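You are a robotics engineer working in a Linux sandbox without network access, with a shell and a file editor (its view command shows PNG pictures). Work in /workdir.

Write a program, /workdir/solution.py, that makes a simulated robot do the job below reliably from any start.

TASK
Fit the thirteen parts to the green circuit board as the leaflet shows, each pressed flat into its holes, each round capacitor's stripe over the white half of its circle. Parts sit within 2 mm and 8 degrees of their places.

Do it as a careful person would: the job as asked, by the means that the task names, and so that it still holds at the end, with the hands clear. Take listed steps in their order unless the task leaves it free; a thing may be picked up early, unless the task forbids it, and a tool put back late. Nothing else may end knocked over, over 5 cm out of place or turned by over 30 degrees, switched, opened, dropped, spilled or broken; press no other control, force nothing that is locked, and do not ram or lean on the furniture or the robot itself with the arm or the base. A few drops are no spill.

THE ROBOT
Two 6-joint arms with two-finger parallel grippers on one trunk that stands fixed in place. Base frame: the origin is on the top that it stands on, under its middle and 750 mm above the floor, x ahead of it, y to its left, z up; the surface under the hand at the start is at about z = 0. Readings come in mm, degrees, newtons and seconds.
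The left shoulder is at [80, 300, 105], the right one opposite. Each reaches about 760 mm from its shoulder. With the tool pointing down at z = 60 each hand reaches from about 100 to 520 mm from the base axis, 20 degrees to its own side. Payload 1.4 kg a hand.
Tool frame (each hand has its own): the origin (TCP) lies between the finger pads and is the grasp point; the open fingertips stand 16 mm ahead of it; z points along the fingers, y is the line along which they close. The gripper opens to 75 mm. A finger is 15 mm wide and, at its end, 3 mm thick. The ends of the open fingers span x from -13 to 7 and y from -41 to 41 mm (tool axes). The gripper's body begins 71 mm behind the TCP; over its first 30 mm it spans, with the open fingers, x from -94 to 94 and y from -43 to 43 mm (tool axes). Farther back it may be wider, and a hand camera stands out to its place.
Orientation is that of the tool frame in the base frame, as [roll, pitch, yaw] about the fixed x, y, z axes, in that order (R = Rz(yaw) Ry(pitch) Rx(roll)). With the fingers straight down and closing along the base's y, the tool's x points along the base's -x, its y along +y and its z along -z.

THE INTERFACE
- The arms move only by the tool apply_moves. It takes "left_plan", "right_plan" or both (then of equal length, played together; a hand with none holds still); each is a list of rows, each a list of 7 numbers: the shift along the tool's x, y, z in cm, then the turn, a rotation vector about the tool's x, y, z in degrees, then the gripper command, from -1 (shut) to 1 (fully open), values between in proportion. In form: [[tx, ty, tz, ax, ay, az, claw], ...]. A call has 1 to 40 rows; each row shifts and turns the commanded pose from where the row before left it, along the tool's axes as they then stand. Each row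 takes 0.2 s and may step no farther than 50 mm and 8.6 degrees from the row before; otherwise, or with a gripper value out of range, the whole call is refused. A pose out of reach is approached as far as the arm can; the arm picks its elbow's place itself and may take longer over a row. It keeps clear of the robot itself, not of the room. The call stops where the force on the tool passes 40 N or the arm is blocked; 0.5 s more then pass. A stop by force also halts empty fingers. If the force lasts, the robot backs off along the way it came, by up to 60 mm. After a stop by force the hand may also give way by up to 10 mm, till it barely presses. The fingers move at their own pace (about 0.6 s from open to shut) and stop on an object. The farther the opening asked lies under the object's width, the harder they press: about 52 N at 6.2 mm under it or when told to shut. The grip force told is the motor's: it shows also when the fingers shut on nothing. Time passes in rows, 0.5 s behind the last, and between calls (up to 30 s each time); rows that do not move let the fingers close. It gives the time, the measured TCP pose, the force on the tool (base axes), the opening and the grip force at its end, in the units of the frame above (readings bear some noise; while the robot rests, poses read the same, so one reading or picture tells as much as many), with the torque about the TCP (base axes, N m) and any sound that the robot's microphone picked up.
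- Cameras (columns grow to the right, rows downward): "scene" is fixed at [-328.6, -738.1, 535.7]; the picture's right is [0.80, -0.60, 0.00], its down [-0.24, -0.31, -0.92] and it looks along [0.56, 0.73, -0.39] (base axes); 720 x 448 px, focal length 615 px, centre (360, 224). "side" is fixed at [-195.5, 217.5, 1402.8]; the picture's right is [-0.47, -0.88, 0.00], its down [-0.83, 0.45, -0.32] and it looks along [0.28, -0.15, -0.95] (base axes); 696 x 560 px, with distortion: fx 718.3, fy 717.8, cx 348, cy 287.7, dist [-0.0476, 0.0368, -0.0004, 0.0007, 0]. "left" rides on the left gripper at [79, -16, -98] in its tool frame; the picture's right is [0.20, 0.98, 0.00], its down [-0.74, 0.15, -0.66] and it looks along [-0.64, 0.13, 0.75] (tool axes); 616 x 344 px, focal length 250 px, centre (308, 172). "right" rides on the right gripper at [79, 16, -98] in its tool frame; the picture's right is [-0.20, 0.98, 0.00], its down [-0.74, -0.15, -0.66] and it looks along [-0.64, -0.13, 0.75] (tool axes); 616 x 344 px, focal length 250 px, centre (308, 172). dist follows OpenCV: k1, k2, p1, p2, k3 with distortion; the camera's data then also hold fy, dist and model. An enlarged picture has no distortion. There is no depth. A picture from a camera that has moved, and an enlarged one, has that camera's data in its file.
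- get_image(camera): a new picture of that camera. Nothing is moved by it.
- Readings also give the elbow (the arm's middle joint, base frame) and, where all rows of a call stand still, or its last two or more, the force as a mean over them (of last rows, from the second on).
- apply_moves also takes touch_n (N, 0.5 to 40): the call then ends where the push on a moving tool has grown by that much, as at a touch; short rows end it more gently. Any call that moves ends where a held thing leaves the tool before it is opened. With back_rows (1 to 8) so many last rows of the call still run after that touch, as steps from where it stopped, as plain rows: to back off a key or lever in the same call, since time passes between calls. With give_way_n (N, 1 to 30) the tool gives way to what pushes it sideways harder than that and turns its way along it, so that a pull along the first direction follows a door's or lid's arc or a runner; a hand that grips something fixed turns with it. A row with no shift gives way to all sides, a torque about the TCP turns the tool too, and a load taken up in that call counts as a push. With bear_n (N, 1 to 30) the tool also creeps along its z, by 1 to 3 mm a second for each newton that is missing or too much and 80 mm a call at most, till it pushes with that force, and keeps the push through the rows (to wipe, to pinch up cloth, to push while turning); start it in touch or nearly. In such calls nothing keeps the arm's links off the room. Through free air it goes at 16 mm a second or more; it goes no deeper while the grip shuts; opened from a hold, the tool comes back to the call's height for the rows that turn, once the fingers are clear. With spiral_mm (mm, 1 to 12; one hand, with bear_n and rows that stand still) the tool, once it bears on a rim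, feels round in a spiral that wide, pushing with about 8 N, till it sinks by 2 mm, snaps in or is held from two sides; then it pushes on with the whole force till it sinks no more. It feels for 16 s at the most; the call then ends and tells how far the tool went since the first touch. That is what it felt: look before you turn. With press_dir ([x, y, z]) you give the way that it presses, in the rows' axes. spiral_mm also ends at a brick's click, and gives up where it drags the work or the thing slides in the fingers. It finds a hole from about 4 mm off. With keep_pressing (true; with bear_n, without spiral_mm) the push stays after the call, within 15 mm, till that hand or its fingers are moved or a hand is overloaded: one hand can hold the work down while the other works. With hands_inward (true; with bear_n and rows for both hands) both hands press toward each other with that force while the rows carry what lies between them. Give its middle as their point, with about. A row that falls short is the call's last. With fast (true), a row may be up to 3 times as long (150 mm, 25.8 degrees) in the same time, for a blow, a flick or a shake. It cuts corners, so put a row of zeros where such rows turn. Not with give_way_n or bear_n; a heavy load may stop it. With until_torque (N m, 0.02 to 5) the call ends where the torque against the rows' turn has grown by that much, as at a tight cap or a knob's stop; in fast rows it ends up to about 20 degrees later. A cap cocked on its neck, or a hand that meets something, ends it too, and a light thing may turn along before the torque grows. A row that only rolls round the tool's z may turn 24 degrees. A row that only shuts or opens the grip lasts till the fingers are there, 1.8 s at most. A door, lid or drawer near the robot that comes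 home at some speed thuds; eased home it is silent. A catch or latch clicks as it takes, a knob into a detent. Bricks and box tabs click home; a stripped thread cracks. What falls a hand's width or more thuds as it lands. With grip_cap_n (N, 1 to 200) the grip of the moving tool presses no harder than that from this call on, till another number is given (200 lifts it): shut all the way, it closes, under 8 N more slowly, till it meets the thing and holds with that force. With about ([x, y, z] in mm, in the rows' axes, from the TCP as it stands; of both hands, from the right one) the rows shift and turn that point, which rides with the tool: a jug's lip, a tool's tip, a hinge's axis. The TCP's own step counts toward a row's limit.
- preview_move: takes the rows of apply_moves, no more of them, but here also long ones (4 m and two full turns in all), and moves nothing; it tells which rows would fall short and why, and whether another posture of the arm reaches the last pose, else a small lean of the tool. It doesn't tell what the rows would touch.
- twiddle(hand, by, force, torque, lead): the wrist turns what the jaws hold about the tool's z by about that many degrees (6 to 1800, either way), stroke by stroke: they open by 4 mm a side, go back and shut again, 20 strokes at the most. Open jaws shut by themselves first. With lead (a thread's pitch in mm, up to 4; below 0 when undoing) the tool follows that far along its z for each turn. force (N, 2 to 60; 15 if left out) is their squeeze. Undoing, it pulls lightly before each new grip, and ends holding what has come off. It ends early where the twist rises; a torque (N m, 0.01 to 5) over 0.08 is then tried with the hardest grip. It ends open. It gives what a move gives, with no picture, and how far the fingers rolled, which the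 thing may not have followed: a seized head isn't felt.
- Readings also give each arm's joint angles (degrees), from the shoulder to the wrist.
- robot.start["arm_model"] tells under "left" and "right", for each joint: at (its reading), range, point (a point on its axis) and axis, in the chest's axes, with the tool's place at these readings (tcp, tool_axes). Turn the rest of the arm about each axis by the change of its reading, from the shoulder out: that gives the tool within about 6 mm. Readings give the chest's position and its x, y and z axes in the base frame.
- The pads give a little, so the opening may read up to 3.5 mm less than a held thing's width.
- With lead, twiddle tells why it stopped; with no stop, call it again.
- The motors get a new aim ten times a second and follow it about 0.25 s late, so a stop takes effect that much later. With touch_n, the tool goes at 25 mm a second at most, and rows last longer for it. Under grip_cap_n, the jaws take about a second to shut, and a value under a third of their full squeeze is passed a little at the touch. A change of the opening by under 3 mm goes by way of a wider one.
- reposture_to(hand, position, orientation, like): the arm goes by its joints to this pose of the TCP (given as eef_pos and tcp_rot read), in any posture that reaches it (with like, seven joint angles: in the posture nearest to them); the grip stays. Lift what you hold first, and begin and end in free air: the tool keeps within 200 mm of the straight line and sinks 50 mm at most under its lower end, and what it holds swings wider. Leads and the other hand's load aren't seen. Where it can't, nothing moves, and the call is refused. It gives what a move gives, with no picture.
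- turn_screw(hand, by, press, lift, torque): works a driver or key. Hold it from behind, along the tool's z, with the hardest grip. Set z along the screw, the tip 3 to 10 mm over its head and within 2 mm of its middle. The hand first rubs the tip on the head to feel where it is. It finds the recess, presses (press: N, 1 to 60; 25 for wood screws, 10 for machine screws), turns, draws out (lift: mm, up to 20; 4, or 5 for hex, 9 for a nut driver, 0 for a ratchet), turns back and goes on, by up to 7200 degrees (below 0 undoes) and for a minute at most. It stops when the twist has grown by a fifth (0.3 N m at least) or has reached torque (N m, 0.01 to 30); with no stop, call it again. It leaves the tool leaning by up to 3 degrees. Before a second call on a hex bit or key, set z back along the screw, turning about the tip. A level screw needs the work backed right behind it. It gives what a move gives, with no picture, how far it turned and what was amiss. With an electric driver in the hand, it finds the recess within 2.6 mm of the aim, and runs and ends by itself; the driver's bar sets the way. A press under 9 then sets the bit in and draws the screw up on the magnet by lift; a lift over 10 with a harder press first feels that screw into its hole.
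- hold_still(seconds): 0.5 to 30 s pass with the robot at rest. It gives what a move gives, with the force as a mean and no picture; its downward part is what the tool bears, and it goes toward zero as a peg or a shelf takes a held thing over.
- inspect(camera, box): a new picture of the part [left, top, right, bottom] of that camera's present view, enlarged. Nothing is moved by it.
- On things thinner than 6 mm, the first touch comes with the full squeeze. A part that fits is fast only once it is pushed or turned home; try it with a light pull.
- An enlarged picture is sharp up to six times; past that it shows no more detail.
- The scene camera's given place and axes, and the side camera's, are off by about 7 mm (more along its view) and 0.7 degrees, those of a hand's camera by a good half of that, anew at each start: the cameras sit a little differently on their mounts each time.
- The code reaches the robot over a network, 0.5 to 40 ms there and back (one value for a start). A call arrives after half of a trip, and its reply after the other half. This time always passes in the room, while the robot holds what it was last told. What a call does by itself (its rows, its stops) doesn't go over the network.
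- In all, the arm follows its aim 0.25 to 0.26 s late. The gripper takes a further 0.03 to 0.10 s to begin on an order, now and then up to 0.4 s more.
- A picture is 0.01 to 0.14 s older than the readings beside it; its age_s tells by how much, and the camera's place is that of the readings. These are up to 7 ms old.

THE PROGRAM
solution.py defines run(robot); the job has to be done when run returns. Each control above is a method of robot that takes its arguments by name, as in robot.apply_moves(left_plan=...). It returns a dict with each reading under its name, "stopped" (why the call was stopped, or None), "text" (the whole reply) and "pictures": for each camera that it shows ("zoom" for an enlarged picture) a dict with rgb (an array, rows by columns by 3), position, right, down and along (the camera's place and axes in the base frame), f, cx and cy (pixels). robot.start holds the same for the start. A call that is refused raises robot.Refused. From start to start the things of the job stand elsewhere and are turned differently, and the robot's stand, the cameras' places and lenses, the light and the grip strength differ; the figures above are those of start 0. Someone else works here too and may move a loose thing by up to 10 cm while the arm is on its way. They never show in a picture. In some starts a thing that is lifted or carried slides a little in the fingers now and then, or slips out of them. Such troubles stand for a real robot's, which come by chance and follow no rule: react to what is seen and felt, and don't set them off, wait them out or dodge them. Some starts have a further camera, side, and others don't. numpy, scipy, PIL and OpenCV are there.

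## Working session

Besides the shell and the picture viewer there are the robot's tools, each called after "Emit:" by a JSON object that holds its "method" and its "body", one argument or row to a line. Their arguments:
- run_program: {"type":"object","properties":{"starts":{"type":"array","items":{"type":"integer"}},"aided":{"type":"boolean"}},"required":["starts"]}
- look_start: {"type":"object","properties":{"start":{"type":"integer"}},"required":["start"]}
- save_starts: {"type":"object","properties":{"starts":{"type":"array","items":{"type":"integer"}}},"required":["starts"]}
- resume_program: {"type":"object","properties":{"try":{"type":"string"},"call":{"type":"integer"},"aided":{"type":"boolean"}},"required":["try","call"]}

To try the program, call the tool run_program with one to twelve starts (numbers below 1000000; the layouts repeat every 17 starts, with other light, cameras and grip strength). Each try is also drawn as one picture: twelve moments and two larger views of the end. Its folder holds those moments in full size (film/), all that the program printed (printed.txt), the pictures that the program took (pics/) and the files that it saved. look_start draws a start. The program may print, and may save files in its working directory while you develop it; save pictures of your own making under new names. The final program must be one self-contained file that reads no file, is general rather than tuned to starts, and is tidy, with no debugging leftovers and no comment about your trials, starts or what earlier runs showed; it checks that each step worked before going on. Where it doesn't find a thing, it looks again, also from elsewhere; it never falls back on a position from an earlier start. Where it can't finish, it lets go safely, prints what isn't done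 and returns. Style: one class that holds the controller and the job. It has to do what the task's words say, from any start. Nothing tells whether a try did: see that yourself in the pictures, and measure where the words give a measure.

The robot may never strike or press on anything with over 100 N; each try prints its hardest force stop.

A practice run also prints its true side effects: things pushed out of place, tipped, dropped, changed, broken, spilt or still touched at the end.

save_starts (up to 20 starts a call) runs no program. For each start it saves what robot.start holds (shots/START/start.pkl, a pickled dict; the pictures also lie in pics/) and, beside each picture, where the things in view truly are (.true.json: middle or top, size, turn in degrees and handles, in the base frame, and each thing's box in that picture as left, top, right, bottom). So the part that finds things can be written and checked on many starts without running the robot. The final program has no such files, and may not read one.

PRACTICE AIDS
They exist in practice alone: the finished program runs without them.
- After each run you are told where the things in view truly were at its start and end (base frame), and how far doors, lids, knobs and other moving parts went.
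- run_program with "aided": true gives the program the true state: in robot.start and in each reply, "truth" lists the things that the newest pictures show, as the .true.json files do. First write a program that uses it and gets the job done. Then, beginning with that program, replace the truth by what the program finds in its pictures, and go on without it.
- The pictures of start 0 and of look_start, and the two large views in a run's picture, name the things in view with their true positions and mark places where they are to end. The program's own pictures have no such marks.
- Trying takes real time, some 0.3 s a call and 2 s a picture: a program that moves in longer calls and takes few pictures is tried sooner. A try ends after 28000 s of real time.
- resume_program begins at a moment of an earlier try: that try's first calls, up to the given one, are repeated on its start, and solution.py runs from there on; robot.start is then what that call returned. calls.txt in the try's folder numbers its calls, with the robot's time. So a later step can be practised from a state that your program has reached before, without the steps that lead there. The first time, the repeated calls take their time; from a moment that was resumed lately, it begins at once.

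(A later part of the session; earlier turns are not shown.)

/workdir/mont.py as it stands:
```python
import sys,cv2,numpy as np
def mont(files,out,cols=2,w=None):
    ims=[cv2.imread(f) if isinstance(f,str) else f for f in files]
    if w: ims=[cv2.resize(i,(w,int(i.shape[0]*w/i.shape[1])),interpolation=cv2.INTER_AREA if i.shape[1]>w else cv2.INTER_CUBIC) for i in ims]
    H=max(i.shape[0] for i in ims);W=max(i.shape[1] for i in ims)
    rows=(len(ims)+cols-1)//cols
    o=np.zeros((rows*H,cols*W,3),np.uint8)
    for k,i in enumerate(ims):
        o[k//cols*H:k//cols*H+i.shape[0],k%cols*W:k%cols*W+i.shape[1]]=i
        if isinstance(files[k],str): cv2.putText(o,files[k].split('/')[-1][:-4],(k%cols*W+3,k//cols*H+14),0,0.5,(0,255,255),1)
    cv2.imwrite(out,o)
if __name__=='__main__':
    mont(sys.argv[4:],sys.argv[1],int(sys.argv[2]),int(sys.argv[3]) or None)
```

```bash
cd /workdir && cat src/g_space.py src/h_errors.py src/i_grasps.py src/n_calibrate.py src/p_plan.py
```

```text
# ---------------------------------------------------------------- room for the arms

def block(frame, x, y, z, is_round=False):
    """An obstacle: a box, or a cylinder along z, over spans in a frame."""
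    points = corners(x, y, z)
    return Record(pose=frame @ shift(points.mean(0)), half=np.ptp(points, axis=0) / 2, round=is_round)


def gaps(balls, blocks, horizon=40.0):
    """The least distance of each set of balls (..., n, 4) from the blocks, up to a horizon."""
    flat = balls.reshape(-1, 4).astype(np.float32)
    least = np.full(len(flat), horizon, np.float32)
    for b in blocks:
        centre, reach = b.pose[:3, 3].astype(np.float32), (np.abs(b.pose[:3, :3]) @ b.half + horizon).astype(np.float32)
        k = np.flatnonzero(np.abs(flat[:, 2] - centre[2]) - flat[:, 3] < reach[2])
        for axis in (1, 0):
            k = k[np.abs(flat[k, axis] - centre[axis]) - flat[k, 3] < reach[axis]]
        local = np.abs((flat[k, :3] - centre) @ b.pose[:3, :3].astype(np.float32))
        if b.round:
            local[:, 0], local[:, 1] = np.hypot(local[:, 0], local[:, 1]), -1e3
        out = local - b.half
        outside = np.linalg.norm(np.maximum(out, 0), axis=1) + np.minimum(out.max(1), 0)
        least[k] = np.minimum(least[k], outside - flat[k, 3])
    return least.reshape(balls.shape[:-1]).min(-1)


def place_balls(T, balls):
    centres = carry(T, balls[:, :3])
    return np.concatenate([centres, np.broadcast_to(balls[:, 3:], centres.shape[:-1] + (1,))], -1)


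def ball_gaps(one, two):
    """The least distance between two sets of balls."""
    a, b = one[..., :3].astype(np.float32), two[..., :3].astype(np.float32)
    squares = (a * a).sum(-1)[..., :, None] + (b * b).sum(-1)[..., None, :] - 2 * a @ np.swapaxes(b, -1, -2)
    return (np.sqrt(np.maximum(squares, 0)) - one[..., :, None, 3] - two[..., None, :, 3]).min((-1, -2))


@lru_cache(maxsize=None)
def finger_skin(width):
    """Points all over the fingers, densest at their tips, as balls without size."""
    rows = []
    for z in (16, 13, 10, 6.5, 3, -1, -6, -12, -18, -24, -31, -38, -45, -52):
        low, high, inner, outer = (np.interp(-z, -FINGER[:, 0], FINGER[:, k]) for k in range(1, 5))
        for x in np.linspace(low, high, int((high - low) / (4 + 0.2 * (16 - z))) + 2):
            rows += [(x, side * (width / 2 + y), z, 0.0) for side in (-1, 1) for y in (inner, outer)]
    return np.array(rows)


def finger_balls(width):
    """A few balls that cover the fingers."""
    cover = ((0, 1, 11, 8), (-7, 2, 0, 14), (-6, 5, -18, 15), (-26, 5, -20, 14), (-8, 10, -44, 19), (-38, 10, -44, 21), (-74, 12, -58, 21))
    return np.array([(x, side * (width / 2 + y), z, r) for side in (-1, 1) for x, y, z, r in cover])


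@lru_cache(maxsize=None)
def hand_balls(hand):
    """Balls that cover the gripper's body, its camera and the wrist, in the tool frame."""
    camera = camera_mount(hand)[:3, 3] + (6, 0, -5)
    balls = [(x, y, -80, 20) for x in (-76, -44, -11) for y in (-26, 0, 26)]
    balls += [(-44, 0, z, r) for z, r in ((-105, 36), (-135, 36), (-166, 44))] + [(*camera, 22)]
    return np.array(balls + [(*(camera + t * ((-44, 0, -135) - camera)), 15) for t in (0.22, 0.42, 0.62)], float)


LINKS = 10


def arm_balls(hand, foot, q, tool_balls):
    """Balls that cover an arm, first its links and then its hand, at joint angles."""
    T, points, _ = chain(hand, q)
    T, points = foot @ T, carry(foot, points)
    shoulder, elbow, pitch, wrist = (points[..., k, :] for k in (1, 2, 3, 4))
    links = [(shoulder + t * (elbow - shoulder), 48) for t in (0.35, 0.6, 0.8, 1.0)]
    links += [(elbow + t * (pitch - elbow), r) for t, r in ((0.2, 62), (0.42, 56), (0.62, 48), (0.82, 42), (1.0, 44))]
    links += [((pitch + wrist) / 2, 42)]
    balls = np.stack([np.concatenate([centre, np.full(centre.shape[:-1] + (1,), r)], -1) for centre, r in links], -2)
    return np.concatenate([balls, place_balls(T, tool_balls)], -2)


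def stand_blocks():
    """The bench and the robot's own feet."""
    blocks = [block(np.eye(4), 2000, 2000, (-200, 0)), block(np.eye(4), 56, 56, (0, 70), True), block(np.eye(4), 40, 40, (70, 700), True)]
    for hand in HANDS:
        foot = shift(BASE_X, SIDE[hand] * BASE_Y, 0)
        blocks += [block(foot, 38, 102, (0, 8)), block(foot, 42, 42, (0, 60), True), block(foot, 62, 62, (60, 150), True)]
    return blocks


def joint_path(hand, corners_q, pace=1.0):
    """Joint angles along straight joint moves, in steps that fit a row."""
    path = []
    for a, b in zip(corners_q, corners_q[1:]):
        T = forward(hand, np.linspace(a, b, 13))
        strides = np.maximum(distance(T[:-1], T[1:]) / 42, angle_between(T[:-1], T[1:]) / 7.5)
        path.append(np.linspace(a, b, int(12 * strides.max() / pace) + 2)[1:])
    return np.concatenate(path)


# ---------------------------------------------------------------- how the arms differ from their readings

# An arm's errors, as usual values and spreads. For each joint: its offset, its bend under the arm's weight, its bend
# under the motor's pull, its play toward that pull and its play toward the weight. Then the camera's mount and the arm's foot.
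USUAL_ERRORS = np.r_[np.zeros(6), 0, 0.05, 0.05, 0.33, 0.39, 0.25, 0.16, 0.08, 0.04, 0.09, 0.13, 0.14,
                     0.08, np.zeros(5), 0, 0.22, 0.05, 0.13, 0.12, 0.07, np.zeros(6), 0, 0, -1.0, 0, -0.9, 0]
ERROR_SPREAD = np.r_[0.3, 0.4, 0.5, 2.0, 1.2, 2.4, 0.01, 0.02, 0.07, 0.1, 0.2, 0.35, 0.08, 0.04, 0.02, 0.04, 0.08, 0.07,
                     0.04, 0.04, 0.03, 0.02, 0.05, 0.04, 0.01, 0.12, 0.06, 0.05, 0.05, 0.12,
                     3.0, 3.0, 4.0, 0.3, 0.3, 0.2, 9.0, 1.5, 1.5, 0.1, 0.45, 0.01]


def error_causes(hand, q, trail):
    """What each of a joint's five errors grows with; trail is the reading less the command."""
    torque = gravity_torque(hand, q)
    trail = np.clip(trail + np.zeros_like(torque), -4, 4)
    return np.stack([np.ones_like(torque), torque, trail, np.clip(trail / 0.15, -1, 1), np.tanh(torque / 0.1)], -2)


def arm_model(hand, errors):
    """An arm as its errors make it."""
    base = shift(BASE_X, SIDE[hand] * BASE_Y, 0)
    return Record(errors=errors, joints=errors[:30].reshape(5, 6), mount=camera_mount(hand) @ twist(errors[30:36]),
                  foot=base @ twist(errors[36:]) @ inv(base))


def friction_lag(hand, q):
    """How far each moving joint usually trails its command."""
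    return np.array([0.3, 0.2, 0.2, 0.9, 0.9, 0.9]) + np.array([0, 0.15, 0.18, 0, 0, 0]) * np.abs(gravity_torque(hand, q))


def sighting(view, fit):
    """What one view of the board tells about the camera's pose."""
    back = np.kron(np.eye(2), view.camera[:3, :3].T)
    spread = 2 * back @ fit.spread @ back.T + np.diag([0.35] * 3 + [0.1] * 3) ** 2
    return Record(hand=view.hand, q=view.q, causes=error_causes(view.hand, view.q, view.trail), seen=inv(view.camera) @ fit.pose,
                  weights=np.linalg.inv(np.linalg.cholesky(spread)))


def fit_errors(sightings, board, errors):
    """The level board's pose and both arms' errors that best explain the sightings."""
    count = len(USUAL_ERRORS)
    spread = np.r_[100, 100, 0.5, 20, ERROR_SPREAD, ERROR_SPREAD]
    usual = np.r_[board[:2, 3], BOARD_HEIGHT, np.degrees(np.arctan2(board[1, 0], board[0, 0])), USUAL_ERRORS, USUAL_ERRORS]
    x = np.r_[usual[:4], errors["left"], errors["right"]]

    def misfit(hand, own, values):
        arm = arm_model(hand, values[4:])
        camera = arm.foot @ forward(hand, own.q + (own.causes * arm.joints).sum(1)) @ arm.mount
        seen = inv(camera) @ shift(values[:3]) @ turn(0, 0, values[3])
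        return np.einsum("nij,nj->ni", own.weights, np.c_[seen[:, :3, 3] - own.seen[:, :3, 3], rotvec(seen @ inv(own.seen))]).ravel()

    for tolerance in (30.0, 8.0, 3.0, 3.0):
        information, pull = np.diag(spread ** -2.0), (usual - x) / spread ** 2
        for k, hand in enumerate(HANDS):
            seen_by = [s for s in sightings if s.hand == hand]
            if seen_by:
                own = Record(**{name: np.array([getattr(s, name) for s in seen_by]) for name in ("q", "causes", "seen", "weights")})
                columns = np.r_[0:4, 4 + k * count:4 + (k + 1) * count]
                left = misfit(hand, own, x[columns])
                J = np.array([misfit(hand, own, x[columns] + step) - left for step in 0.01 * np.eye(len(columns))]) / 0.01
                trust = 1 / (1 + (left / tolerance) ** 2)
                information[np.ix_(columns, columns)] += (J * trust) @ J.T
                pull[columns] -= J @ (trust * left)
        x += np.linalg.solve(information, pull)
    return shift(x[:3]) @ turn(0, 0, x[3]), dict(zip(HANDS, x[4:].reshape(2, -1)))


# ---------------------------------------------------------------- grasps, as tool poses in a part's frame

TIP = FINGER[0, 0]
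TIP_MIDDLE = FINGER[0, 1:3].mean()


def grasp_width(kind, G):
    return np.full(G.shape[:-2], kind.size[0]) if kind.round else kind.size[np.argmax(np.abs(G[..., :3, 1]), -1)]


def grasps(kind, P, lean):
    """The grasps of a part at the pose P in which the tool leans by so many degrees at most."""
    up = P[2, :3]
    azimuths = np.degrees(np.arctan2(up[1], up[0])) + np.arange(0, 360, 15) if kind.round else np.arange(0, 360, 90)
    R = (axis_rot(2, azimuths - 90)[:, None] @ TOOL_DOWN @ axis_rot(1, np.arange(-180, 180, 10))).reshape(-1, 3, 3)
    R = R[(R[:, :, 2] @ up < -np.cos(np.radians(lean))) & (np.abs(R[:, :, 1] @ up) < (0.3 if kind.round else 0.55))]
    k, side, depth = (a.ravel() for a in np.meshgrid(np.arange(len(R)), np.arange(-14, 15, 2.0), (7, 8.5, 10, 11.5, 13, 16, 20)))
    near = ((kind.body - kind.centre) @ R)[..., 2].min(1)
    G = pose(R[k], kind.centre + np.einsum("nij,nj->ni", R[k], np.c_[side - TIP_MIDDLE, 0 * side, near[k] + depth - TIP]))
    return G[(np.abs(G[:, 2, 2]) < 0.7) | (np.abs(side) <= 4 + depth * np.abs(G[:, 2, 0]))]


def pad_cover(kind, G):
    """The area (mm2) by which a finger's pad lies on the part, and how far that area's middle is off the part's axis."""
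    steps = (np.arange(12) + 0.5) / 12
    across = unit(np.cross(G[:, :3, 1], UP))
    breadth = np.full(len(G), 5.0) if kind.round else np.abs(across) @ kind.size
    a, z = (m.ravel() for m in np.meshgrid(steps - 0.5, steps * kind.size[2]))
    spots = (across * breadth[:, None])[:, None] * a[:, None] + UP * z[:, None]
    x, _, z = np.moveaxis((spots - G[:, None, :3, 3]) @ G[:, :3, :3], -1, 0)
    inside = np.minimum.reduce([TIP - z, z + 8, FINGER[0, 2] - x, (x - np.interp(-z, -FINGER[:, 0], FINGER[:, 1])) * 0.7])
    under = ramp(inside, -0.5, 2.0)
    return under.mean(1) * breadth * kind.size[2] * (2 if kind.round else 1), under @ a * breadth / np.maximum(under.sum(1), 1e-6)


def shortfall(value, least, good):
    """A cost that is 0 from a good value on, 1 at the least value and endless below it."""
    return np.where(value < least, np.inf, ramp(value, good, least) ** 2)


def hold_cost(kind, G):
    """How poorly grasps hold a part."""
    area, off = pad_cover(kind, G)
    return 3 * shortfall(area, 16, 12 * kind.size.prod() ** (1 / 3) - 90) + (off / (1.5 if kind.round else 7)) ** 2


def squared(kind, grip):
    """A part's pose in the tool frame once the pads have centred it and laid themselves flat on it."""
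    R = grip[:3, :3]
    normal = unit(R[:, :2] @ R[1, :2]) if kind.round else R[:, np.argmax(np.abs(R[1]))]
    centre = carry(grip, [kind.centre])[0]
    R = rot(np.degrees(np.arcsin(np.cross(normal * np.sign(normal[1]), (0, 1, 0))))) @ R
    return pose(R, centre * (1, 0, 1) - R @ kind.centre)


def part_block(kind, T):
    half = kind.size / 2
    return block(T, half[0], half[1], (0, kind.size[2]), kind.round)


def skin_gaps(T, widths, blocks):
    """How far the fingers, at each pose and opening, stay from the blocks."""
    least, widths = np.empty(len(T)), np.round(widths + np.zeros(len(T)))
    for width in np.unique(widths):
        least[widths == width] = gaps(place_balls(T[widths == width], finger_skin(width)), blocks, 12.0)
    return least


def hand_gaps(one, one_width, two, two_width, D):
    """The gap between two grippers' fingers and that between their bodies, with the second at poses D in the first's frame."""
    least = []
    for width, other, T in ((one_width, two_width, D), (two_width, one_width, inv(D))):
        pack, skin = finger_screen(round(width)), finger_skin(round(other))
        points = carry(T, skin[skin[:, 2] > -25, :3]).astype(np.float32)
        heights = points @ pack.planes[:, :3].T + pack.planes[:, 3]
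        least.append(np.maximum.reduceat(heights, pack.first, axis=-1).min((1, 2)))
    rear = [finger_balls(width)[finger_balls(width)[:, 2] < -30] for width in (one_width, two_width)]
    bodies = ball_gaps(np.r_[hand_balls(one), rear[0]], place_balls(D, np.r_[hand_balls(two), rear[1]]))
    return np.minimum(*least), bodies


def varied(G, cost, count):
    """The cheapest grasps that differ from each other by more than a small shift along the fingers."""
    order, chosen = np.argsort(cost)[:np.isfinite(cost).sum()], []
    while len(order) and len(chosen) < count:
        chosen.append(order[0])
        apart = carry(inv(G[order[0]]), G[order, :3, 3]) / (1.0, 1.0, 4.0)
        order = order[(np.linalg.norm(apart, axis=1) > 1.5) | (angle_between(G[order], G[order[0]]) > 12)]
    return np.array(chosen, int)


def doubts(R, shifts, turns):
    """The covariance of a pose that may shift along and turn about the axes R by these spreads."""
    R = np.kron(np.eye(2), R[:3, :3])
    return R @ np.diag(np.r_[shifts, turns] ** 2.0) @ R.T


def belief(T, covariance):
    return T, np.linalg.inv(covariance)

    # ------------------------------------------------------------ finding the board, and the arms' errors by it

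    def withdraw(self):
        """Bring both hands back from where they start."""
        for hand in HANDS:
            back = inverse(hand, pose(TOOL_DOWN, [250, self.reading(hand)[1, 3], 140]))[0]
            self.follow(hand, [back])
            self.rest(hand)

    def sight_board(self, hand, guess, reach):
        """Look at the board and keep what that tells; False if it doesn't show."""
        view = self.look(hand, guess[:3, 3], 150 + reach)
        fit = locate_board(self.print_model, view, guess, reach)
        if fit and fit.support > 0.45 and fit.length > 250:
            self.sightings.append(sighting(view, fit))
            self.board = fit.pose if self.board is None else self.board
            return True
        return False

    def learn_errors(self):
        self.board, errors = fit_errors(self.sightings, self.board, {hand: self.arm[hand].errors for hand in HANDS})
        self.arm = {hand: arm_model(hand, errors[hand]) for hand in HANDS}

    def find_board(self):
        for y in (150, 400, -150, 0, 280, -350, 550):
            hand = "left" if y > 0 else "right"
            q, eyes = self.viewpoints(hand, corners(60, 150, 0.0) + (270, y, 0), 260, 360, (55, 90), 6000)
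            if len(q):
                self.rest(OTHER[hand])
                self.travel(hand, q[np.argmax(eyes[:, 2])])
                if any(self.sight_board(hand, guess, 45) for guess in board_candidates(self.look(hand))):
                    return self.learn_errors()
        raise Trouble("the board was not found")

    def calibrate(self, hand, count=20):
        """Look at the board from many different postures."""
        self.rest(OTHER[hand])
        points = carry(self.board, [(u, v, 0) for _, u, v in STEPS])
        q = self.viewpoints(hand, points, 150, 520, (28, 90), 16000, 24.0)[0]
        spaced, apart, todo = q / (15, 20, 25, 30, 30, 45), np.full(len(q), 1e9), []
        for _ in range(min(count, len(q))):
            k = np.argmax(apart)
            apart = np.minimum(apart, np.linalg.norm(spaced - spaced[k], axis=1))
            todo.append(q[k])
        while todo:
            goal = todo.pop(np.argmin([np.abs(g - self.true_joints(hand)).max() for g in todo]))
            seen = sum(s.hand == hand for s in self.sightings)
            try:
                self.travel(hand, goal)
            except Trouble:
                continue
            if self.sight_board(hand, self.board, 50 if seen < 3 else 18) and (seen < 4 or seen % 4 == 0):
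                self.learn_errors()
        self.learn_errors()
        if sum(s.hand == hand for s in self.sightings) < 5:
            raise Trouble(f"the {hand} camera saw too little of the board")

    # ------------------------------------------------------------ choosing grasps

    def pose_cost(self, hand, part, T, widths):
        """How awkward tool poses are for a hand that comes down to them with these openings."""
        q, room = self.solve(hand, T)
        cost = 2 * shortfall(np.minimum(room, self.solve(hand, shift(0, 0, 35) @ T)[1]), 3, 14) + 5 * (1 + T[:, 2, 2])
        k = np.flatnonzero(np.isfinite(cost))
        if len(k):
            spot = T[k, :3, 3].mean(0)
            blocks = [b for b in self.blocks(part) if gaps(np.r_[spot, 0.0][None], [b], 150.0) < 150]
            cost[k] += 0.5 * shortfall(skin_gaps(T[k], widths[k], blocks), 0.3, 1.2)
            k = np.flatnonzero(np.isfinite(cost))
            cost[k] += 3 * shortfall(skin_gaps(shift(0, 0, 4) @ T[k], widths[k], blocks), 0.8, 4.5)
            k = np.flatnonzero(np.isfinite(cost))
        if len(k):
            balls = arm_balls(hand, self.arm[hand].foot, q[k], hand_balls(hand))
            cost[k] += 2 * shortfall(self.room_around(balls, self.blocks(part), self.body(OTHER[hand], REST)), 4, 20)
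        return cost

    def pick_grasps(self, hand, part, P):
        """The grasps by which a hand can take a part that lies at P, their costs and their openings."""
        G = grasps(part.kind, P, 45)
        G = G[(carry(P @ G, [[TIP_MIDDLE, 0, TIP]])[:, 0, 2] > 0) & (self.solve(hand, P @ G)[1] > 3)]
        cost = hold_cost(part.kind, G)
        G, cost = G[np.isfinite(cost)], cost[np.isfinite(cost)]
        widths = grasp_width(part.kind, G)
        wide, narrow = (self.pose_cost(hand, part, P @ G, widths + extra) + extra_cost for extra, extra_cost in ((14, 0), (7, 1)))
        return Record(poses=G, cost=cost + np.minimum(wide, narrow), openings=widths + np.where(wide <= narrow, 14, 7))

    def slot_costs(self, hand, part, G):
        """For each way round that a part may sit in its place, how awkward grasps are there."""
        costs = []
        for way in part.kind.symmetries:
            T = self.board @ part.slot @ way @ G
            lean = 4 * shortfall(-T[:, 2, 2], np.cos(np.radians(36)), np.cos(np.radians(12)))
            costs.append(lean + self.pose_cost(hand, part, T, grasp_width(part.kind, G) + 5))
        return np.array(costs)

    def slot_grasps(self, hand, part):
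        """A choice of the grasps with which a hand can fit a part, and their costs."""
        G = grasps(part.kind, np.eye(4), 31)
        G = G[(np.abs(G[:, 2, 1]) < 0.01) & (carry(G, [[TIP_MIDDLE, 0, TIP]])[:, 0, 2] > 3)]
        cost = 1.5 * hold_cost(part.kind, G)
        G, cost = G[np.isfinite(cost)], cost[np.isfinite(cost)]
        cost += self.slot_costs(hand, part, G).min(0)
        k = np.argsort(cost)[:min(400, np.isfinite(cost).sum())]
        return G[k], cost[k]

    def pair_cost(self, giver, kind, given, taken):
        """How tight it is for the other hand to take a part by these grasps while the giver holds it by one."""
        D, cost = inv(given) @ taken, np.zeros(len(taken))
        own, widths = grasp_width(kind, given), grasp_width(kind, taken)
        for width in np.unique(widths):
            k, least = np.flatnonzero(widths == width), np.full(len(taken), np.inf)
            for open_own, open_other, back in ((0, 0, 0), (0, 12, 0), (12, 0, 0), (0, 12, 14), (12, 0, 14)):
                if len(k):
                    fingers, bodies = hand_gaps(giver, own + open_own, OTHER[giver], width + open_other, D[k] @ shift(0, 0, -back))
                    least[k] = np.minimum(least[k], np.minimum(fingers, bodies / 4))
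                    k = k[least[k] > 0.8]
            cost[widths == width] = 5 * shortfall(least[widths == width], 0.8, 4.0)
        return cost

    def meeting(self, giver, D):
        """The giver's joint angles at which the other hand best reaches the pose D in the giver's tool frame, or None."""
        taker, blocks = OTHER[giver], self.fixed + self.unexplored + [block(np.eye(4), 2000, 2000, (0, 40))]

        def stance(hand, q):
            return arm_balls(hand, self.arm[hand].foot, q, np.r_[finger_balls(40), hand_balls(hand)])

        if giver not in self.stances:
            T = pose(Rotation.random(60000, random_state=0).as_matrix(), self.rng.uniform((170, -190, 80), (330, 190, 260), (60000, 3)))
            q, room = self.solve(giver, T)
            T, q = T[room > 8], q[room > 8]
            free = self.room_around(stance(giver, q), blocks, self.body(taker, REST)) > 22
            self.stances[giver] = T[free], q[free]
        T, q = self.stances[giver]
        other, room = self.solve(taker, T @ D)
        T, q, other, room = T[room > 8], q[room > 8], other[room > 8], room[room > 8]
        if not len(T):
            return None
        room = np.minimum(room, self.solve(taker, T @ D @ shift(0, 0, -50))[1])
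        one, two = stance(giver, q), stance(taker, other)
        apart = np.minimum(self.room_around(two, blocks, one[:, :LINKS]), ball_gaps(one, two[:, :LINKS]))
        over_board = (np.abs(carry(inv(self.board), T[:, :3, 3])[:, :2]) < np.add(BOARD_HALF, 25)).all(1)
        cost = shortfall(room, 6, 22) + shortfall(apart, 18, 40) + T[:, 2, 3] / 150 + 0.3 * over_board
        return q[np.argmin(cost)] if np.isfinite(cost.min()) else None

    def plan_handover(self, giver, part, given, given_cost):
        """The best pair of one of the giver's grasps and a grasp with which the other hand can fit the part, or None."""
        taken, taken_cost = self.slot_grasps(OTHER[giver], part)
        if not (len(taken) and len(given)):
            return None
        costs = np.array([self.pair_cost(giver, part.kind, G, taken) for G in given]) + taken_cost + given_cost[:, None]
        for _ in range(12):
            a, b = np.unravel_index(np.argmin(costs), costs.shape)
            if not np.isfinite(costs[a, b]):
                break
            joints = self.meeting(giver, inv(given[a]) @ taken[b])
            if joints is not None:
                return Record(cost=costs[a, b] + 2, given=a, taken=taken[b], joints=joints)
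            costs[np.ix_(angle_between(given, given[a]) < 5, angle_between(taken, taken[b]) < 5)] = np.inf
        return None

    def plan_pick(self, part, P):
        """The best way to take a part that lies at P: to fit it at once, to hand it over, or only to move it."""
        options = {hand: self.pick_grasps(hand, part, P) for hand in HANDS}
        options = {hand: option for hand, option in options.items() if np.isfinite(option.cost).any()}
        plans = []

        def offer(hand, k, cost):
            plans.append(Record(cost=cost, hand=hand, grasp=options[hand].poses[k], opening=options[hand].openings[k]))

        for hand, option in options.items():
            k = np.argsort(option.cost)[:1500]
            direct = option.cost[k] + self.slot_costs(hand, part, option.poses[k]).min(0)
            offer(hand, k[np.argmin(direct)], direct.min())
            offer(hand, k[0], option.cost[k[0]] + DETOUR)
        for hand, option in options.items():
            if min(plan.cost for plan in plans) > option.cost.min() + 3:
                k = varied(option.poses, option.cost, 70)
                handover = self.plan_handover(hand, part, option.poses[k], option.cost[k])
                if handover:
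                    offer(hand, k[handover.given], handover.cost)
        return min(plans, key=lambda plan: plan.cost, default=None)
```

```bash
cd /workdir && cat src/m_control.py x_ins.py t_plan.py dev.py
```

```text
# ---------------------------------------------------------------- the controller and the job

REST = np.array([-35.0, -32.0, 112.0, 72.0, 90.0, 0.0])
DETOUR = 14.0


class Trouble(Exception):
    """A step did not go as meant."""


class BoardFitter:
    """The controller of both arms, and the job."""

    def __init__(self, robot):
        self.robot = robot
        self.reply = robot.start
        self.rng = np.random.default_rng(0)
        self.aim = {hand: self.reading(hand) for hand in HANDS}
        self.width = {hand: OPEN for hand in HANDS}
        self.arm = {hand: arm_model(hand, USUAL_ERRORS) for hand in HANDS}
        self.white = {hand: np.ones(3) for hand in HANDS}
        self.held = {hand: None for hand in HANDS}
        self.kinds = {name: build_kind(name) for name in KINDS}
        self.print_model = board_model()
        self.board = None
        self.sightings = []
        self.parts = []
        self.stances = {}
        self.fixed = stand_blocks()
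        self.unexplored = [block(np.eye(4), (130, 900), 2000, (0, 45)), block(np.eye(4), (385, 900), 2000, (0, 75)),
                           block(shift(380, 0, 0) @ turn(0, 18, 0), (0, 300), 2000, (0, 290))]

    # ------------------------------------------------------------ readings

    def reading(self, hand):
        R = Rotation.from_euler("xyz", self.reply[hand + "_tcp_rot"], degrees=True).as_matrix()
        return pose(R, self.reply[hand + "_eef_pos"])

    def opening(self, hand):
        return float(self.reply[hand + "_gripper_width"])

    def joints(self, hand):
        return inverse(hand, self.reading(hand))[0]

    def aimed_joints(self, hand):
        return inverse(hand, self.aim[hand])[0]

    def joint_errors(self, hand, q, trail=0.0):
        return (error_causes(hand, q, trail) * self.arm[hand].joints).sum(-2)

    def true_joints(self, hand):
        q = self.joints(hand)
        return q + self.joint_errors(hand, q, q - self.aimed_joints(hand))

    def motor_joints(self, hand, q, trail=0.0):
        """The readings at which the joints truly stand at q."""
        return q - self.joint_errors(hand, q - self.arm[hand].joints[0], trail)

    def tool_at(self, hand, q):
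        return self.arm[hand].foot @ forward(hand, q)

    def tool(self, hand):
        """The tool's true pose."""
        return self.tool_at(hand, self.true_joints(hand))

    def solve(self, hand, T):
        """True joint angles for tool poses, and the room that their readings have within the joints' ranges."""
        q, room = inverse(hand, inv(self.arm[hand].foot) @ T)
        motor = q - self.arm[hand].joints[0]
        return q, np.minimum(room + 3, np.minimum(motor - JOINT_LOW, JOINT_HIGH - motor).min(-1))

    # ------------------------------------------------------------ pictures

    def look(self, hand, target=None, span=None):
        """A view from a hand's camera; with a target, enlarged to show so many mm around it from top to bottom."""
        if target is None:
            picture = self.robot.get_image(camera=hand)["pictures"][hand]
        else:
            whole = self.lens(hand, self.tool(hand))
            pixel, depth = project(whole, np.asarray(target, float))
            size = np.array(whole.rgb.shape[1::-1])
            half = size / 2 * np.clip(span * whole.f / depth / size[1], 1 / 6, 1)
            middle = np.clip(pixel + 0.5, half, size - half)
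            picture = self.robot.inspect(camera=hand, box=np.r_[middle - half, middle + half].round(2).tolist())["pictures"]["zoom"]
        axes = rot(rotvec(np.stack([picture[name] for name in ("right", "down", "along")], 1)))
        q = inverse(hand, pose(axes @ camera_mount(hand)[:3, :3].T, self.reply[hand + "_eef_pos"]))[0]
        view = Record(rgb=picture["rgb"], f=picture["f"], centre=np.array([picture["cx"], picture["cy"]]) - 0.5, tones=None,
                      hand=hand, q=q, trail=q - self.aimed_joints(hand), white=self.white[hand], doubt=1e-3)
        view.tool = self.tool_at(hand, q + self.joint_errors(hand, q, view.trail))
        view.camera = view.tool @ self.arm[hand].mount
        view.screens = [(view.tool, finger_screen(round(self.opening(hand))))]
        if distance(self.tool(OTHER[hand]), view.camera) < 350:
            view.screens.append((self.tool(OTHER[hand]), finger_screen(round(self.opening(OTHER[hand])))))
        return view

    def lens(self, hand, T):
        """The frame of a hand camera's whole picture at a tool pose."""
        picture = self.robot.start["pictures"][hand]
        return Record(rgb=picture["rgb"], f=picture["f"], centre=np.array([picture["cx"], picture["cy"]]) - 0.5,
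                      camera=T @ self.arm[hand].mount)

    def shown(self, hand, T, points, border=12):
        """Which points a hand's camera shows, clear of its own fingers, from each of many tool poses."""
        view = self.lens(hand, np.eye(4))
        local = carry(inv(T), points)
        pixels, depth = project(view, local)
        shown = in_picture(view, pixels, border) & (depth > 50)
        shown[shown] = ~hidden(finger_screen(round(self.width[hand])), local[shown], view.camera[:3, 3], 3.0)
        return shown

    def viewpoints(self, hand, points, near, far, steep, count=3000, margin=18.0):
        """Free postures from which a hand's camera shows most of some points, and the camera's places there."""
        target = np.mean(points, axis=0)
        rise = self.rng.uniform(np.sin(np.radians(steep[0])), np.sin(np.radians(steep[1])), count)
        around = axis_rot(2, self.rng.uniform(0, 360, count))
        out = around[:, :, 0] * np.sqrt(1 - rise ** 2)[:, None] + UP * rise[:, None]
        facing = np.stack([around[:, :, 1], np.cross(-out, around[:, :, 1]), -out], -1) @ axis_rot(2, self.rng.uniform(0, 360, count))
        askance = rot(self.rng.uniform(-1, 1, (count, 3)) * (20, 25, 0))
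        eyes = target + out * self.rng.uniform(near, far, (count, 1))
        T = pose(facing @ askance, eyes) @ inv(self.arm[hand].mount)
        q, room = self.solve(hand, T)
        k = np.flatnonzero(room > 6)
        k = k[self.shown(hand, T[k], points).mean(1) > 0.8]
        k = k[self.clearance(hand, q[k]) > margin]
        return q[k], eyes[k]

    # ------------------------------------------------------------ room

    def tool_balls(self, hand):
        balls = [finger_balls(self.width[hand]), hand_balls(hand)]
        part = self.held[hand]
        if part:
            balls.append(place_balls(part.grip, part.kind.balls))
        return np.concatenate(balls)

    def body(self, hand, q=None):
        return arm_balls(hand, self.arm[hand].foot, self.true_joints(hand) if q is None else q, self.tool_balls(hand))

    def blocks(self, without=None):
        return self.fixed + self.unexplored + [p.block for p in self.parts if p.block and p is not without]

    @staticmethod
    def room_around(balls, blocks, other):
        """How far an arm's balls stay from blocks, from the arm itself and from other balls."""
        itself = ball_gaps(balls[..., :3, :], balls[..., LINKS:, :]) + 10
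        return np.minimum(np.minimum(gaps(balls[..., 3:, :], blocks), itself), ball_gaps(balls, other))

    def clearance(self, hand, q):
        return self.room_around(self.body(hand, q), self.blocks(), self.body(OTHER[hand]))

    def route(self, hand, start, goal, margin=14.0):
        """Corners of a free path between true joint angles, or None."""
        first, last = np.minimum(self.clearance(hand, np.array([start, goal])) - 1.5, margin)

        def free(way):
            path = np.r_[[start], joint_path(hand, [start, *way], 0.4)]
            T = forward(hand, path)
            near = [distance(T, T[k]) + 2 * angle_between(T, T[k]) for k in (0, -1)]
            return (self.clearance(hand, path) >= np.minimum(np.minimum(first + 0.12 * near[0], last + 0.12 * near[1]), margin)).all()

        if free([goal]):
            return [goal]
        ends = forward(hand, np.array([start, goal]))
        for spread in (0.3, 0.6, 1.0, 1.6):
            lifts = self.rng.normal(size=(50, 1, 3)) * 40 + self.rng.normal(size=(50, 2, 3)) * 20 + (-20, 0, 70)
            pairs, room = inverse(hand, pose(None, spread * lifts) @ ends @ shift(0, 0, -30 * spread))
            pairs = pairs[room.min(1) > -60].clip(JOINT_LOW + 6, JOINT_HIGH - 6)
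            middles = (start + goal) / 2 + spread * (self.rng.normal(size=(50, 1, 6)) * (12, 15, 15, 25, 20, 25) + (0, -12, 0, -10, 0, 0))
            middles = middles.clip(JOINT_LOW + 6, JOINT_HIGH - 6)
            ways = [*pairs, *middles, *(np.array([a, m[0], b]) for (a, b), m in zip(pairs, middles))]
            for way in sorted(ways, key=lambda way: np.abs(np.diff([start, *way, goal], axis=0)).max(1).sum()):
                if self.clearance(hand, way).min() > min(first, last) and free([*way, goal]):
                    return [*way, goal]
        return None

    # ------------------------------------------------------------ moves

    def follow(self, hand, commands):
        """Lead the joints' commands through these values, with the hand's wanted opening or its grip."""
        aims = forward(hand, joint_path(hand, [self.aimed_joints(hand), *commands]))
        claw = -1.0 if self.held[hand] else float(np.clip(2 * self.width[hand] / OPEN - 1, -1, 1))
        for first in range(0, len(aims), 40):
            poses = np.concatenate([[self.aim[hand]], aims[first:first + 40]])
            steps = untwist(inv(poses[:-1]) @ poses[1:]) / [10, 10, 10, 1, 1, 1]
            self.reply = self.robot.apply_moves(**{hand + "_plan": [row + [claw] for row in steps.tolist()]})
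            self.aim[hand] = poses[-1]
            if self.reply["stopped"]:
                reason = self.reply["stopped"]
                self.resume(hand)
                raise Trouble(f"the {hand} arm was stopped ({reason})")

    def resume(self, hand):
        """A stop leaves the commanded pose unknown: set it anew, to where the tool is."""
        self.aim[hand] = self.reading(hand)
        try:
            self.reply = self.robot.reposture_to(hand=hand, position=list(self.reply[hand + "_eef_pos"]),
                                                 orientation=list(self.reply[hand + "_tcp_rot"]))
        except self.robot.Refused:
            pass

    def set_fingers(self, hand, width):
        self.width[hand] = min(width, OPEN)
        self.follow(hand, [self.aimed_joints(hand)] * 2)

    def travel(self, hand, goal):
        """Go through free air to true joint angles."""
        start = self.true_joints(hand)
        way = self.route(hand, start, goal)
        if way is None:
            raise Trouble(f"no free way for the {hand} arm")
        way = np.array([start, *way])
        leads = np.clip(np.diff(way, axis=0), -1, 1) * friction_lag(hand, way[1:])
        path = joint_path(hand, [self.aimed_joints(hand), *(self.motor_joints(hand, way[1:], -leads) + leads)])
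        before = path[-2] if len(path) > 1 else self.aimed_joints(hand)
        self.follow(hand, np.r_[path[:-1], before + (path[-1] - before) * np.array([[0.7], [0.93], [1.0]])])

    def rest(self, hand):
        if np.abs(self.true_joints(hand) - REST).max() > 6:
            self.travel(hand, REST)

    def straight(self, hand, T, stride):
        """Commands that take the tool straight to a true pose, each joint's leading by its friction."""
        start = self.tool(hand)
        count = int(max(distance(start, T), 2 * angle_between(start, T)) / stride) + 2
        q, room = self.solve(hand, blend(start, T, np.sin(np.pi / 2 * np.linspace(0, 1, count + 1)[1:] ** 1.2)))
        if room.min() < -2:
            raise Trouble(f"the {hand} arm can't reach that far")
        lead = np.clip((q[-1] - self.true_joints(hand)) / 0.3, -1, 1) * friction_lag(hand, q[-1])
        return self.motor_joints(hand, np.r_[q, q[-1:]], -lead) + lead

    def glide(self, hand, T, stride=10.0, bias=0.0):
        self.follow(hand, self.straight(hand, T, stride) + bias)

    def hover_for(self, hand, T, back):
        """A pose, back from T by a vector and a little askew, from which every joint has some way to go to T."""
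        hovers = shift(back) @ T @ twist(self.rng.uniform(-1, 1, (200, 6)) * (1.0, 1.0, 1.0, 3.0, 3.0, 3.0))
        q, room = self.solve(hand, hovers)
        way = np.abs(q - self.solve(hand, T)[0]) / (0.7, 1.5, 1.5, 1.5, 1.5, 1.5)
        return hovers[np.argmax(np.minimum(way, 1.2).min(1) + 0.1 * np.minimum(way, 1).sum(1) + np.minimum(room - 3, 0))]

    def joint_miss(self, hand, T):
        return np.clip(self.solve(hand, T)[0] - self.true_joints(hand), -1.2, 1.2)

    def dock(self, hand, hover, T, tolerance, bias=0.0):
        """Come from a hover to a pose, anew until the fingertips lie within a tolerance along the tool's axes."""
        for attempt in range(5):
            if attempt:
                bias = np.clip(bias + 0.7 * self.joint_miss(hand, T), -1.5, 1.5)
                self.glide(hand, hover)
            self.glide(hand, T, 6.0, bias)
            miss = carry(inv(T) @ self.tool(hand), [[0, 0, TIP]])[0] - (0, 0, TIP)
            if (np.abs(miss) < np.multiply(tolerance, 1 + 0.3 * attempt)).all():
                return
        raise Trouble(f"the {hand} fingers did not get to their place")
import pickle
np.set_printoptions(precision=2,suppress=True,linewidth=200)
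TN={'black mains inlet':'inlet','yellow film capacitor':'film capacitor','blue varistor':'varistor','mains choke':'choke','large black capacitor':'large capacitor','yellow transformer':'transformer','green terminal block':'terminal','copper rod coil':'coil','small green capacitor':'small capacitor','silver heat sink':'silver heat sink','black heat sink':'black heat sink'}
def slim(v): return Record(**{k:x for k,x in vars(v).items() if k not in('tones',)})
class Dev(BoardFitter):
    def __init__(s,robot):
        super().__init__(robot);s.views=[];s.tag=None;s.log=open('log.txt','w');s.moves=[]
    def say(s,*a): print(*a,file=s.log,flush=True)
    def look(s,hand,*a,**k):
        v=super().look(hand,*a,**k);v.tag=s.tag
        if s.tag:s.views.append(v)
        return v
    def setup(s):
        s.withdraw();s.find_board()
        for h in HANDS:
            s.calibrate(h);v=s.look(h);px=v.rgb[::4,::4].reshape(-1,3)+3.;c=px/px.mean(1,keepdims=True);s.white[h]=np.median(c[np.ptp(c,axis=1)<.35],0)
        s.say('board',s.board[:3,3],rotvec(s.board),len(s.sightings),s.reply['time_s'])
        s.unexplored=[block(shift(385,0,0)@turn(0,18,0),(0,300),2000,(0,290))]
        s.fixed+=[block(s.board,123,64,(-22,0)),block(s.board,(-330,-155),(-90,102),(-22,-8)),block(s.board,(155,330),(-90,102),(-22,-8))]
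    def examine(s,hand,kind,at,floor):
        q,e=s.viewpoints(hand,corners(14,14,10)+at,140,230,(40,85),6000);d=unit(e-at);i=np.argmin(np.abs(q-s.true_joints(hand)).max(1));vs=[]
        s.travel(hand,q[i]);vs.append(s.look(hand,at,2*kind.model.radius+40))
        i=np.argmin(np.abs(q-q[i]).max(1)/60+np.abs(d@d[i]-.7)*5);s.travel(hand,q[i]);vs.append(s.look(hand,at,2*kind.model.radius+40))
        for v in vs:v.doubt=.8
        maps=[cue_maps(v,at,kind.model.radius+20) for v in vs];return find_pose(kind,vs,maps,rough_poses(kind,maps,at,floor,s.rng,6,4000)[0])
    def in_hand(s,hand,part,view=None):
        m=part.kind.model;T=s.tool(hand)@part.grip;v=view or s.look(hand,carry(T,[m.middle])[0],2.5*m.radius)
        T=v.tool@squared(part.kind,part.grip);f=refine(m,T,[v],WIDE+FINE,(T,doubts(v.tool,(2,.4,2),(1,4,6 if part.kind.round else 1))));part.grip=inv(v.tool)@f.pose;return f
    def measure(s,hand,part,slot):
        v=s.look(hand,carry(s.tool(hand)@part.grip,[[0,0,8]])[0],80);f=s.in_hand(hand,part,v)
        v.screens=v.screens+[(p.pose if p is not part else f.pose,p.kind.model.body) for p in s.parts if p.fitted or p is part]
        b=refine(s.print_model,s.board,[v],WIDE+FINE,(s.board,doubts(s.board,(2,2,2),(.2,.2,.3))));v.screens=v.screens[:1];v.part=f.pose;v.board=b.pose
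        return inv(b.pose@slot)@f.pose,b,f
def run(robot):
    c=Dev(robot);c.setup()
    for t in robot.start['truth']:
        name=TN.get(t['name'])
        if name not in('choke','transformer','large capacitor','inlet'):continue
        try:
            kind=c.kinds[name];at=np.array(t['centre'],float);hand='left' if at[1]>-60 else 'right';c.rest(OTHER[hand]);c.tag=('examine',name)
            f=c.examine(hand,kind,at,14 if t['foot_top_z'][0]>8 else 0);c.say(name,'found',carry(f.pose,[kind.model.middle])[0]-at,f.support,f.lead,'tilt',np.degrees(np.arccos(f.pose[2,2])))
            part=Record(kind=kind,pose=f.pose,block=None,grip=None,fitted=False);slot=shift(*[s_[1:] for s_ in STEPS if s_[0]==name][0],0)
            G=grasps(kind,np.arange(0,360,15 if kind.round else 90),[-20,-10,0,10,20],[0],[11]);w=grasp_width(kind,G);T=f.pose@G
            def cost(T,w):
                q,room=c.solve(hand,T);return shortfall(room,3,15)+shortfall(skin_gaps(T,w,c.blocks()),.5,4)+shortfall(gaps(place_balls(T,hand_balls(hand)),c.blocks()),3,15)
            cs=np.array([cost(c.board@slot@S@G,w+5) for S in kind.symmetries]);tot=cost(T,w+12)+cs.min(0)+(1+G[:,2,2])*5;k=np.argmin(tot)
            if not np.isfinite(tot[k]):c.say('no grasp');continue
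            slot=slot@kind.symmetries[cs[:,k].argmin()];G=G[k];w=w[k];T=T[k];c.width[hand]=w+12
            H=c.hover_for(hand,T,-T[:3,2]*28);c.travel(hand,c.solve(hand,H)[0]);c.say('hover err',untwist(inv(H)@c.tool(hand)));c.tag=('hover',name)
            v=c.look(hand,at,2.6*kind.model.radius);g=refine(kind.model,f.pose,[v],WIDE+FINE,(f.pose,doubts(np.eye(4),(2,2,1),(2,2,2))));c.say('hover fit',untwist(inv(f.pose)@g.pose),g.support);T=g.pose@G
            miss=c.glide(hand,T);c.say('land err',untwist(inv(T)@c.tool(hand)),miss)
            c.set_fingers(hand,0);c.say('grip',c.opening(hand),w,c.reply[hand+'_gripper_force']);part.grip=inv(c.tool(hand))@g.pose;c.held[hand]=part;c.parts.append(part)
            c.glide(hand,shift(0,0,35)@c.tool(hand),10);c.tag=('held',name);g0=part.grip;f=c.in_hand(hand,part);c.say('in hand',untwist(inv(g0)@part.grip),f.support,np.sqrt(np.diag(f.spread)))
            goal=lambda z,d=(0,0):c.board@slot@shift(*d,z)@inv(part.grip)
            c.travel(hand,c.solve(hand,goal(45))[0]);c.tag=('peck',name);fix=np.eye(4);bias=np.zeros(6);T=goal(2.);H=c.hover_for(hand,T,UP*11)
            for i in range(14):
                c.glide(hand,H,8);d=c.rng.normal(size=2)*.5*(i>3);T=fix@goal(2.,d)
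                if i==0:
                    E,b,f=c.measure(hand,part,slot);fix=b.pose@inv(c.board);c.say('board fix',untwist(inv(c.board)@b.pose),b.support,b.length);T=fix@goal(2.,d)
                miss=c.glide(hand,T,4,bias);E,b,f=c.measure(hand,part,slot);tips=carry(E,kind.tips)-kind.tips*[1,1,0]
                c.say(i,'want',d,'tips',tips.mean(0),'rot',rotvec(E),'kin',untwist(inv(fix@goal(4.7))@c.tool(hand))[:3]*[1,1,-1],'F',c.reply[hand+'_wrist_force'],'miss',miss,'sup %.2f %.2f'%(b.support,f.support))
                if i<4:
                    want=c.solve(hand,shift(0,0,(c.tool(hand)@inv(T))[2,3]*0+c.tool(hand)[2,3]-T[2,3])@T)[0];bias=bias+.7*(want-c.true_joints(hand))
            for i,off in enumerate(((1.5,0),(-1,1.5),(0,-2.5))):
                c.glide(hand,H,8);c.glide(hand,fix@goal(4.,off),4,bias);E,b,f=c.measure(hand,part,slot);c.say('before spiral',untwist(E));t0=c.reply['time_s']
                c.wait(hand,2,bear_n=6,spiral_mm=4);c.say(c.reply['text'][:700]);E,b,f=c.measure(hand,part,slot);c.say('after spiral',untwist(E),c.reply['time_s']-t0,'grip',untwist(inv(g0)@part.grip),'q-aim',c.joints(hand)-c.aimed_joints(hand))
                if E[2,3]<3:break
                up=shift(0,0,40);c.play(hand,blend(c.aim[hand],up@c.aim[hand],[.3,.6,1]));c.say('lifted',c.joints(hand)-c.aimed_joints(hand))
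                A=c.reading(hand);c.reply=robot.reposture_to(hand=hand,position=A[:3,3].tolist(),orientation=c.reply[hand+'_tcp_rot']);c.aim[hand]=A
            for n in(12,20,28):
                c.wait(hand,4,bear_n=n);c.say(n,c.reply['text'][:500] if n==12 else (c.reply['stopped'],c.reply[hand+'_wrist_force'],[(k,c.reply[k]) for k in c.reply if 'sound' in k or 'heard' in k]));E,b,f=c.measure(hand,part,slot);c.say('pressed',untwist(E),'q-aim',c.joints(hand)-c.aimed_joints(hand))
            c.set_fingers(hand,w+6);c.say('released',c.joints(hand)-c.aimed_joints(hand));c.held[hand]=None;part.pose=c.board@slot;part.fitted=True;part.block=part_block(kind,part.pose)
            c.play(hand,blend(c.aim[hand],shift(0,0,60)@c.aim[hand],[.2,.4,.6,.8,1]));c.say('lifted',c.joints(hand)-c.aimed_joints(hand))
            A=c.reading(hand);t0=c.reply['time_s'];c.reply=robot.reposture_to(hand=hand,position=A[:3,3].tolist(),orientation=c.reply[hand+'_tcp_rot']);c.aim[hand]=A;c.say('reposture',c.reply['time_s']-t0,untwist(inv(A)@c.reading(hand)),c.opening(hand));c.width[hand]=OPEN;c.wait(hand)
        except Exception as e:
            import traceback;c.say(traceback.format_exc());break
    pickle.dump([slim(v) for v in c.views],open('views.pkl','wb'))
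from dev import *
import json
TN={'black mains inlet':'inlet','yellow film capacitor':'film capacitor','blue varistor':'varistor','mains choke':'choke','large black capacitor':'large capacitor','yellow transformer':'transformer','green terminal block':'terminal','copper rod coil':'coil','small green capacitor':'small capacitor','silver heat sink':'silver heat sink','black heat sink':'black heat sink'}
c=fake(0,-70)
c.unexplored=[block(shift(385,0,0)@turn(0,18,0),(0,300),2000,(0,290))]
c.fixed+=[block(c.board,123,64,(-22,0)),block(c.board,(-330,-155),(-90,102),(-22,-8)),block(c.board,(155,330),(-90,102),(-22,-8))]
for i,(name,u,v) in enumerate(STEPS):
    kind=c.kinds[name];part=Record(kind=kind,slot=shift(u,v,0),block=None)
    for r,rest in enumerate(kind.rests):
        if kind.round and r>2 or (r and np.abs(np.abs(kind.rests[:r,2,:3])-np.abs(rest[2,:3])).sum(1).min()<.01 and abs(rest[2,2])<.5):continue
        P=shift(150,-40,0)@turn(0,0,30)@rest;t=time.time();pl=c.plan_pick(part,P);t=time.time()-t
        if pl is None:print(name,rest[2,:3],'NONE');continue
        d=c.slot_costs(pl.hand,part,pl.grasp[None]).min();h=c.plan_handover(pl.hand,part,pl.grasp[None],np.zeros(1))
        s='%-16s up %s %.1fs cost %.1f %s area %.0f tip %s lean %.0f direct %.1f'%(name,rest[2,:3],t,pl.cost,pl.hand[0],pad_cover(kind,pl.grasp[None])[0][0],carry(pl.grasp,[[TIP_MIDDLE,0,TIP]])[0].round(0),np.degrees(np.arccos(-(P@pl.grasp)[2,2])),d)
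        if h and not d<4:
            D=inv(pl.grasp)@h.taken;s+=' | B %.1f area %.0f tip %s tilt %.0f gap %s par %.1f z %.0f'%(h.cost,pad_cover(kind,h.taken[None])[0][0],carry(h.taken,[[TIP_MIDDLE,0,TIP]])[0].round(0),np.degrees(np.arccos(-h.taken[2,2])),np.ravel(hand_gaps(pl.hand,grasp_width(kind,pl.grasp),OTHER[pl.hand],grasp_width(kind,h.taken),D[None])).round(1),abs(D[1,1]),forward(pl.hand,h.joints)[2,3])
        print(s,flush=True)
    part.block=part_block(kind,c.board@part.slot);c.parts.append(part)
import glob,pickle,sys,os
_s=''.join(open(_f).read() for _f in sorted(glob.glob('/workdir/src/[a-z]_*.py')));open('/workdir/tmp/all.py','w').write(_s);exec(compile(_s,'/workdir/tmp/all.py','exec'))
np.set_printoptions(precision=2,suppress=True,linewidth=200)
from mont import mont
LONG=dict(trafo='transformer',small='small capacitor',large='large capacitor',silver='silver heat sink',black='black heat sink',film='film capacitor')
def mkview(p,C,doubt=1.5): return Record(rgb=p['rgb'],f=p['f'],centre=np.array([p['cx'],p['cy']])-.5,camera=C,doubt=doubt,screens=[],tones=None)
def overlay(model,T,view,slide=(0,0),S=340,pad=1.08,draw=True):
    ctr=carry(T,[model.middle])[0]+view.camera[:3,:2]@np.array(slide,float);C=view.camera;al=unit(ctr-C[:3,3]);r=unit(np.cross(al,UP+[.01,0,0]));R=np.stack([r,np.cross(al,r),al],1)
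    f=S/2/(model.radius*pad)*np.linalg.norm(ctr-C[:3,3]);v=Record(camera=pose(R,C[:3,3]),f=f,centre=np.array([S/2-.5]*2))
    g=np.stack(np.meshgrid(np.arange(S),np.arange(S)),-1);rays=np.dstack([(g-v.centre)/f,np.ones((S,S))])@R.T
    im=sample(view.rgb,project(view,C[:3,3]+rays*100)[0]);im=(255*(im[:,:,::-1]/255.)**.7).astype(np.uint8).copy()
    if draw:
        p,a,w=seen_edges(model,carry(inv(T),[C[:3,3]])[0]);p=carry(T,p)+C[:3,:2]@np.array(slide,float);ok=unscreened(view,p)
        for u,ww in zip(project(v,p[ok])[0],w[ok]): cv2.circle(im,tuple(np.round(u*16).astype(int).tolist()),11,(0,0,255) if ww>.45 else (255,0,255),-1,cv2.LINE_AA,4)
    return im

def fake(k=0,board_y=None):
    class R: start=pickle.load(open(f'/workdir/shots/{k}/start.pkl','rb'))
    c=BoardFitter(R);c.reply=dict(c.reply)
    for h in HANDS:put(c,h,REST)
    if board_y is not None:c.board=pose(rot([0,0,-90]),[275,board_y,22])
    return c
def put(c,h,q):
    T=forward(h,c.motor_joints(h,q));c.reply[h+'_eef_pos']=T[:3,3];c.reply[h+'_tcp_rot']=Rotation.from_matrix(T[:3,:3]).as_euler('xyz',degrees=True);c.aim[h]=T
```

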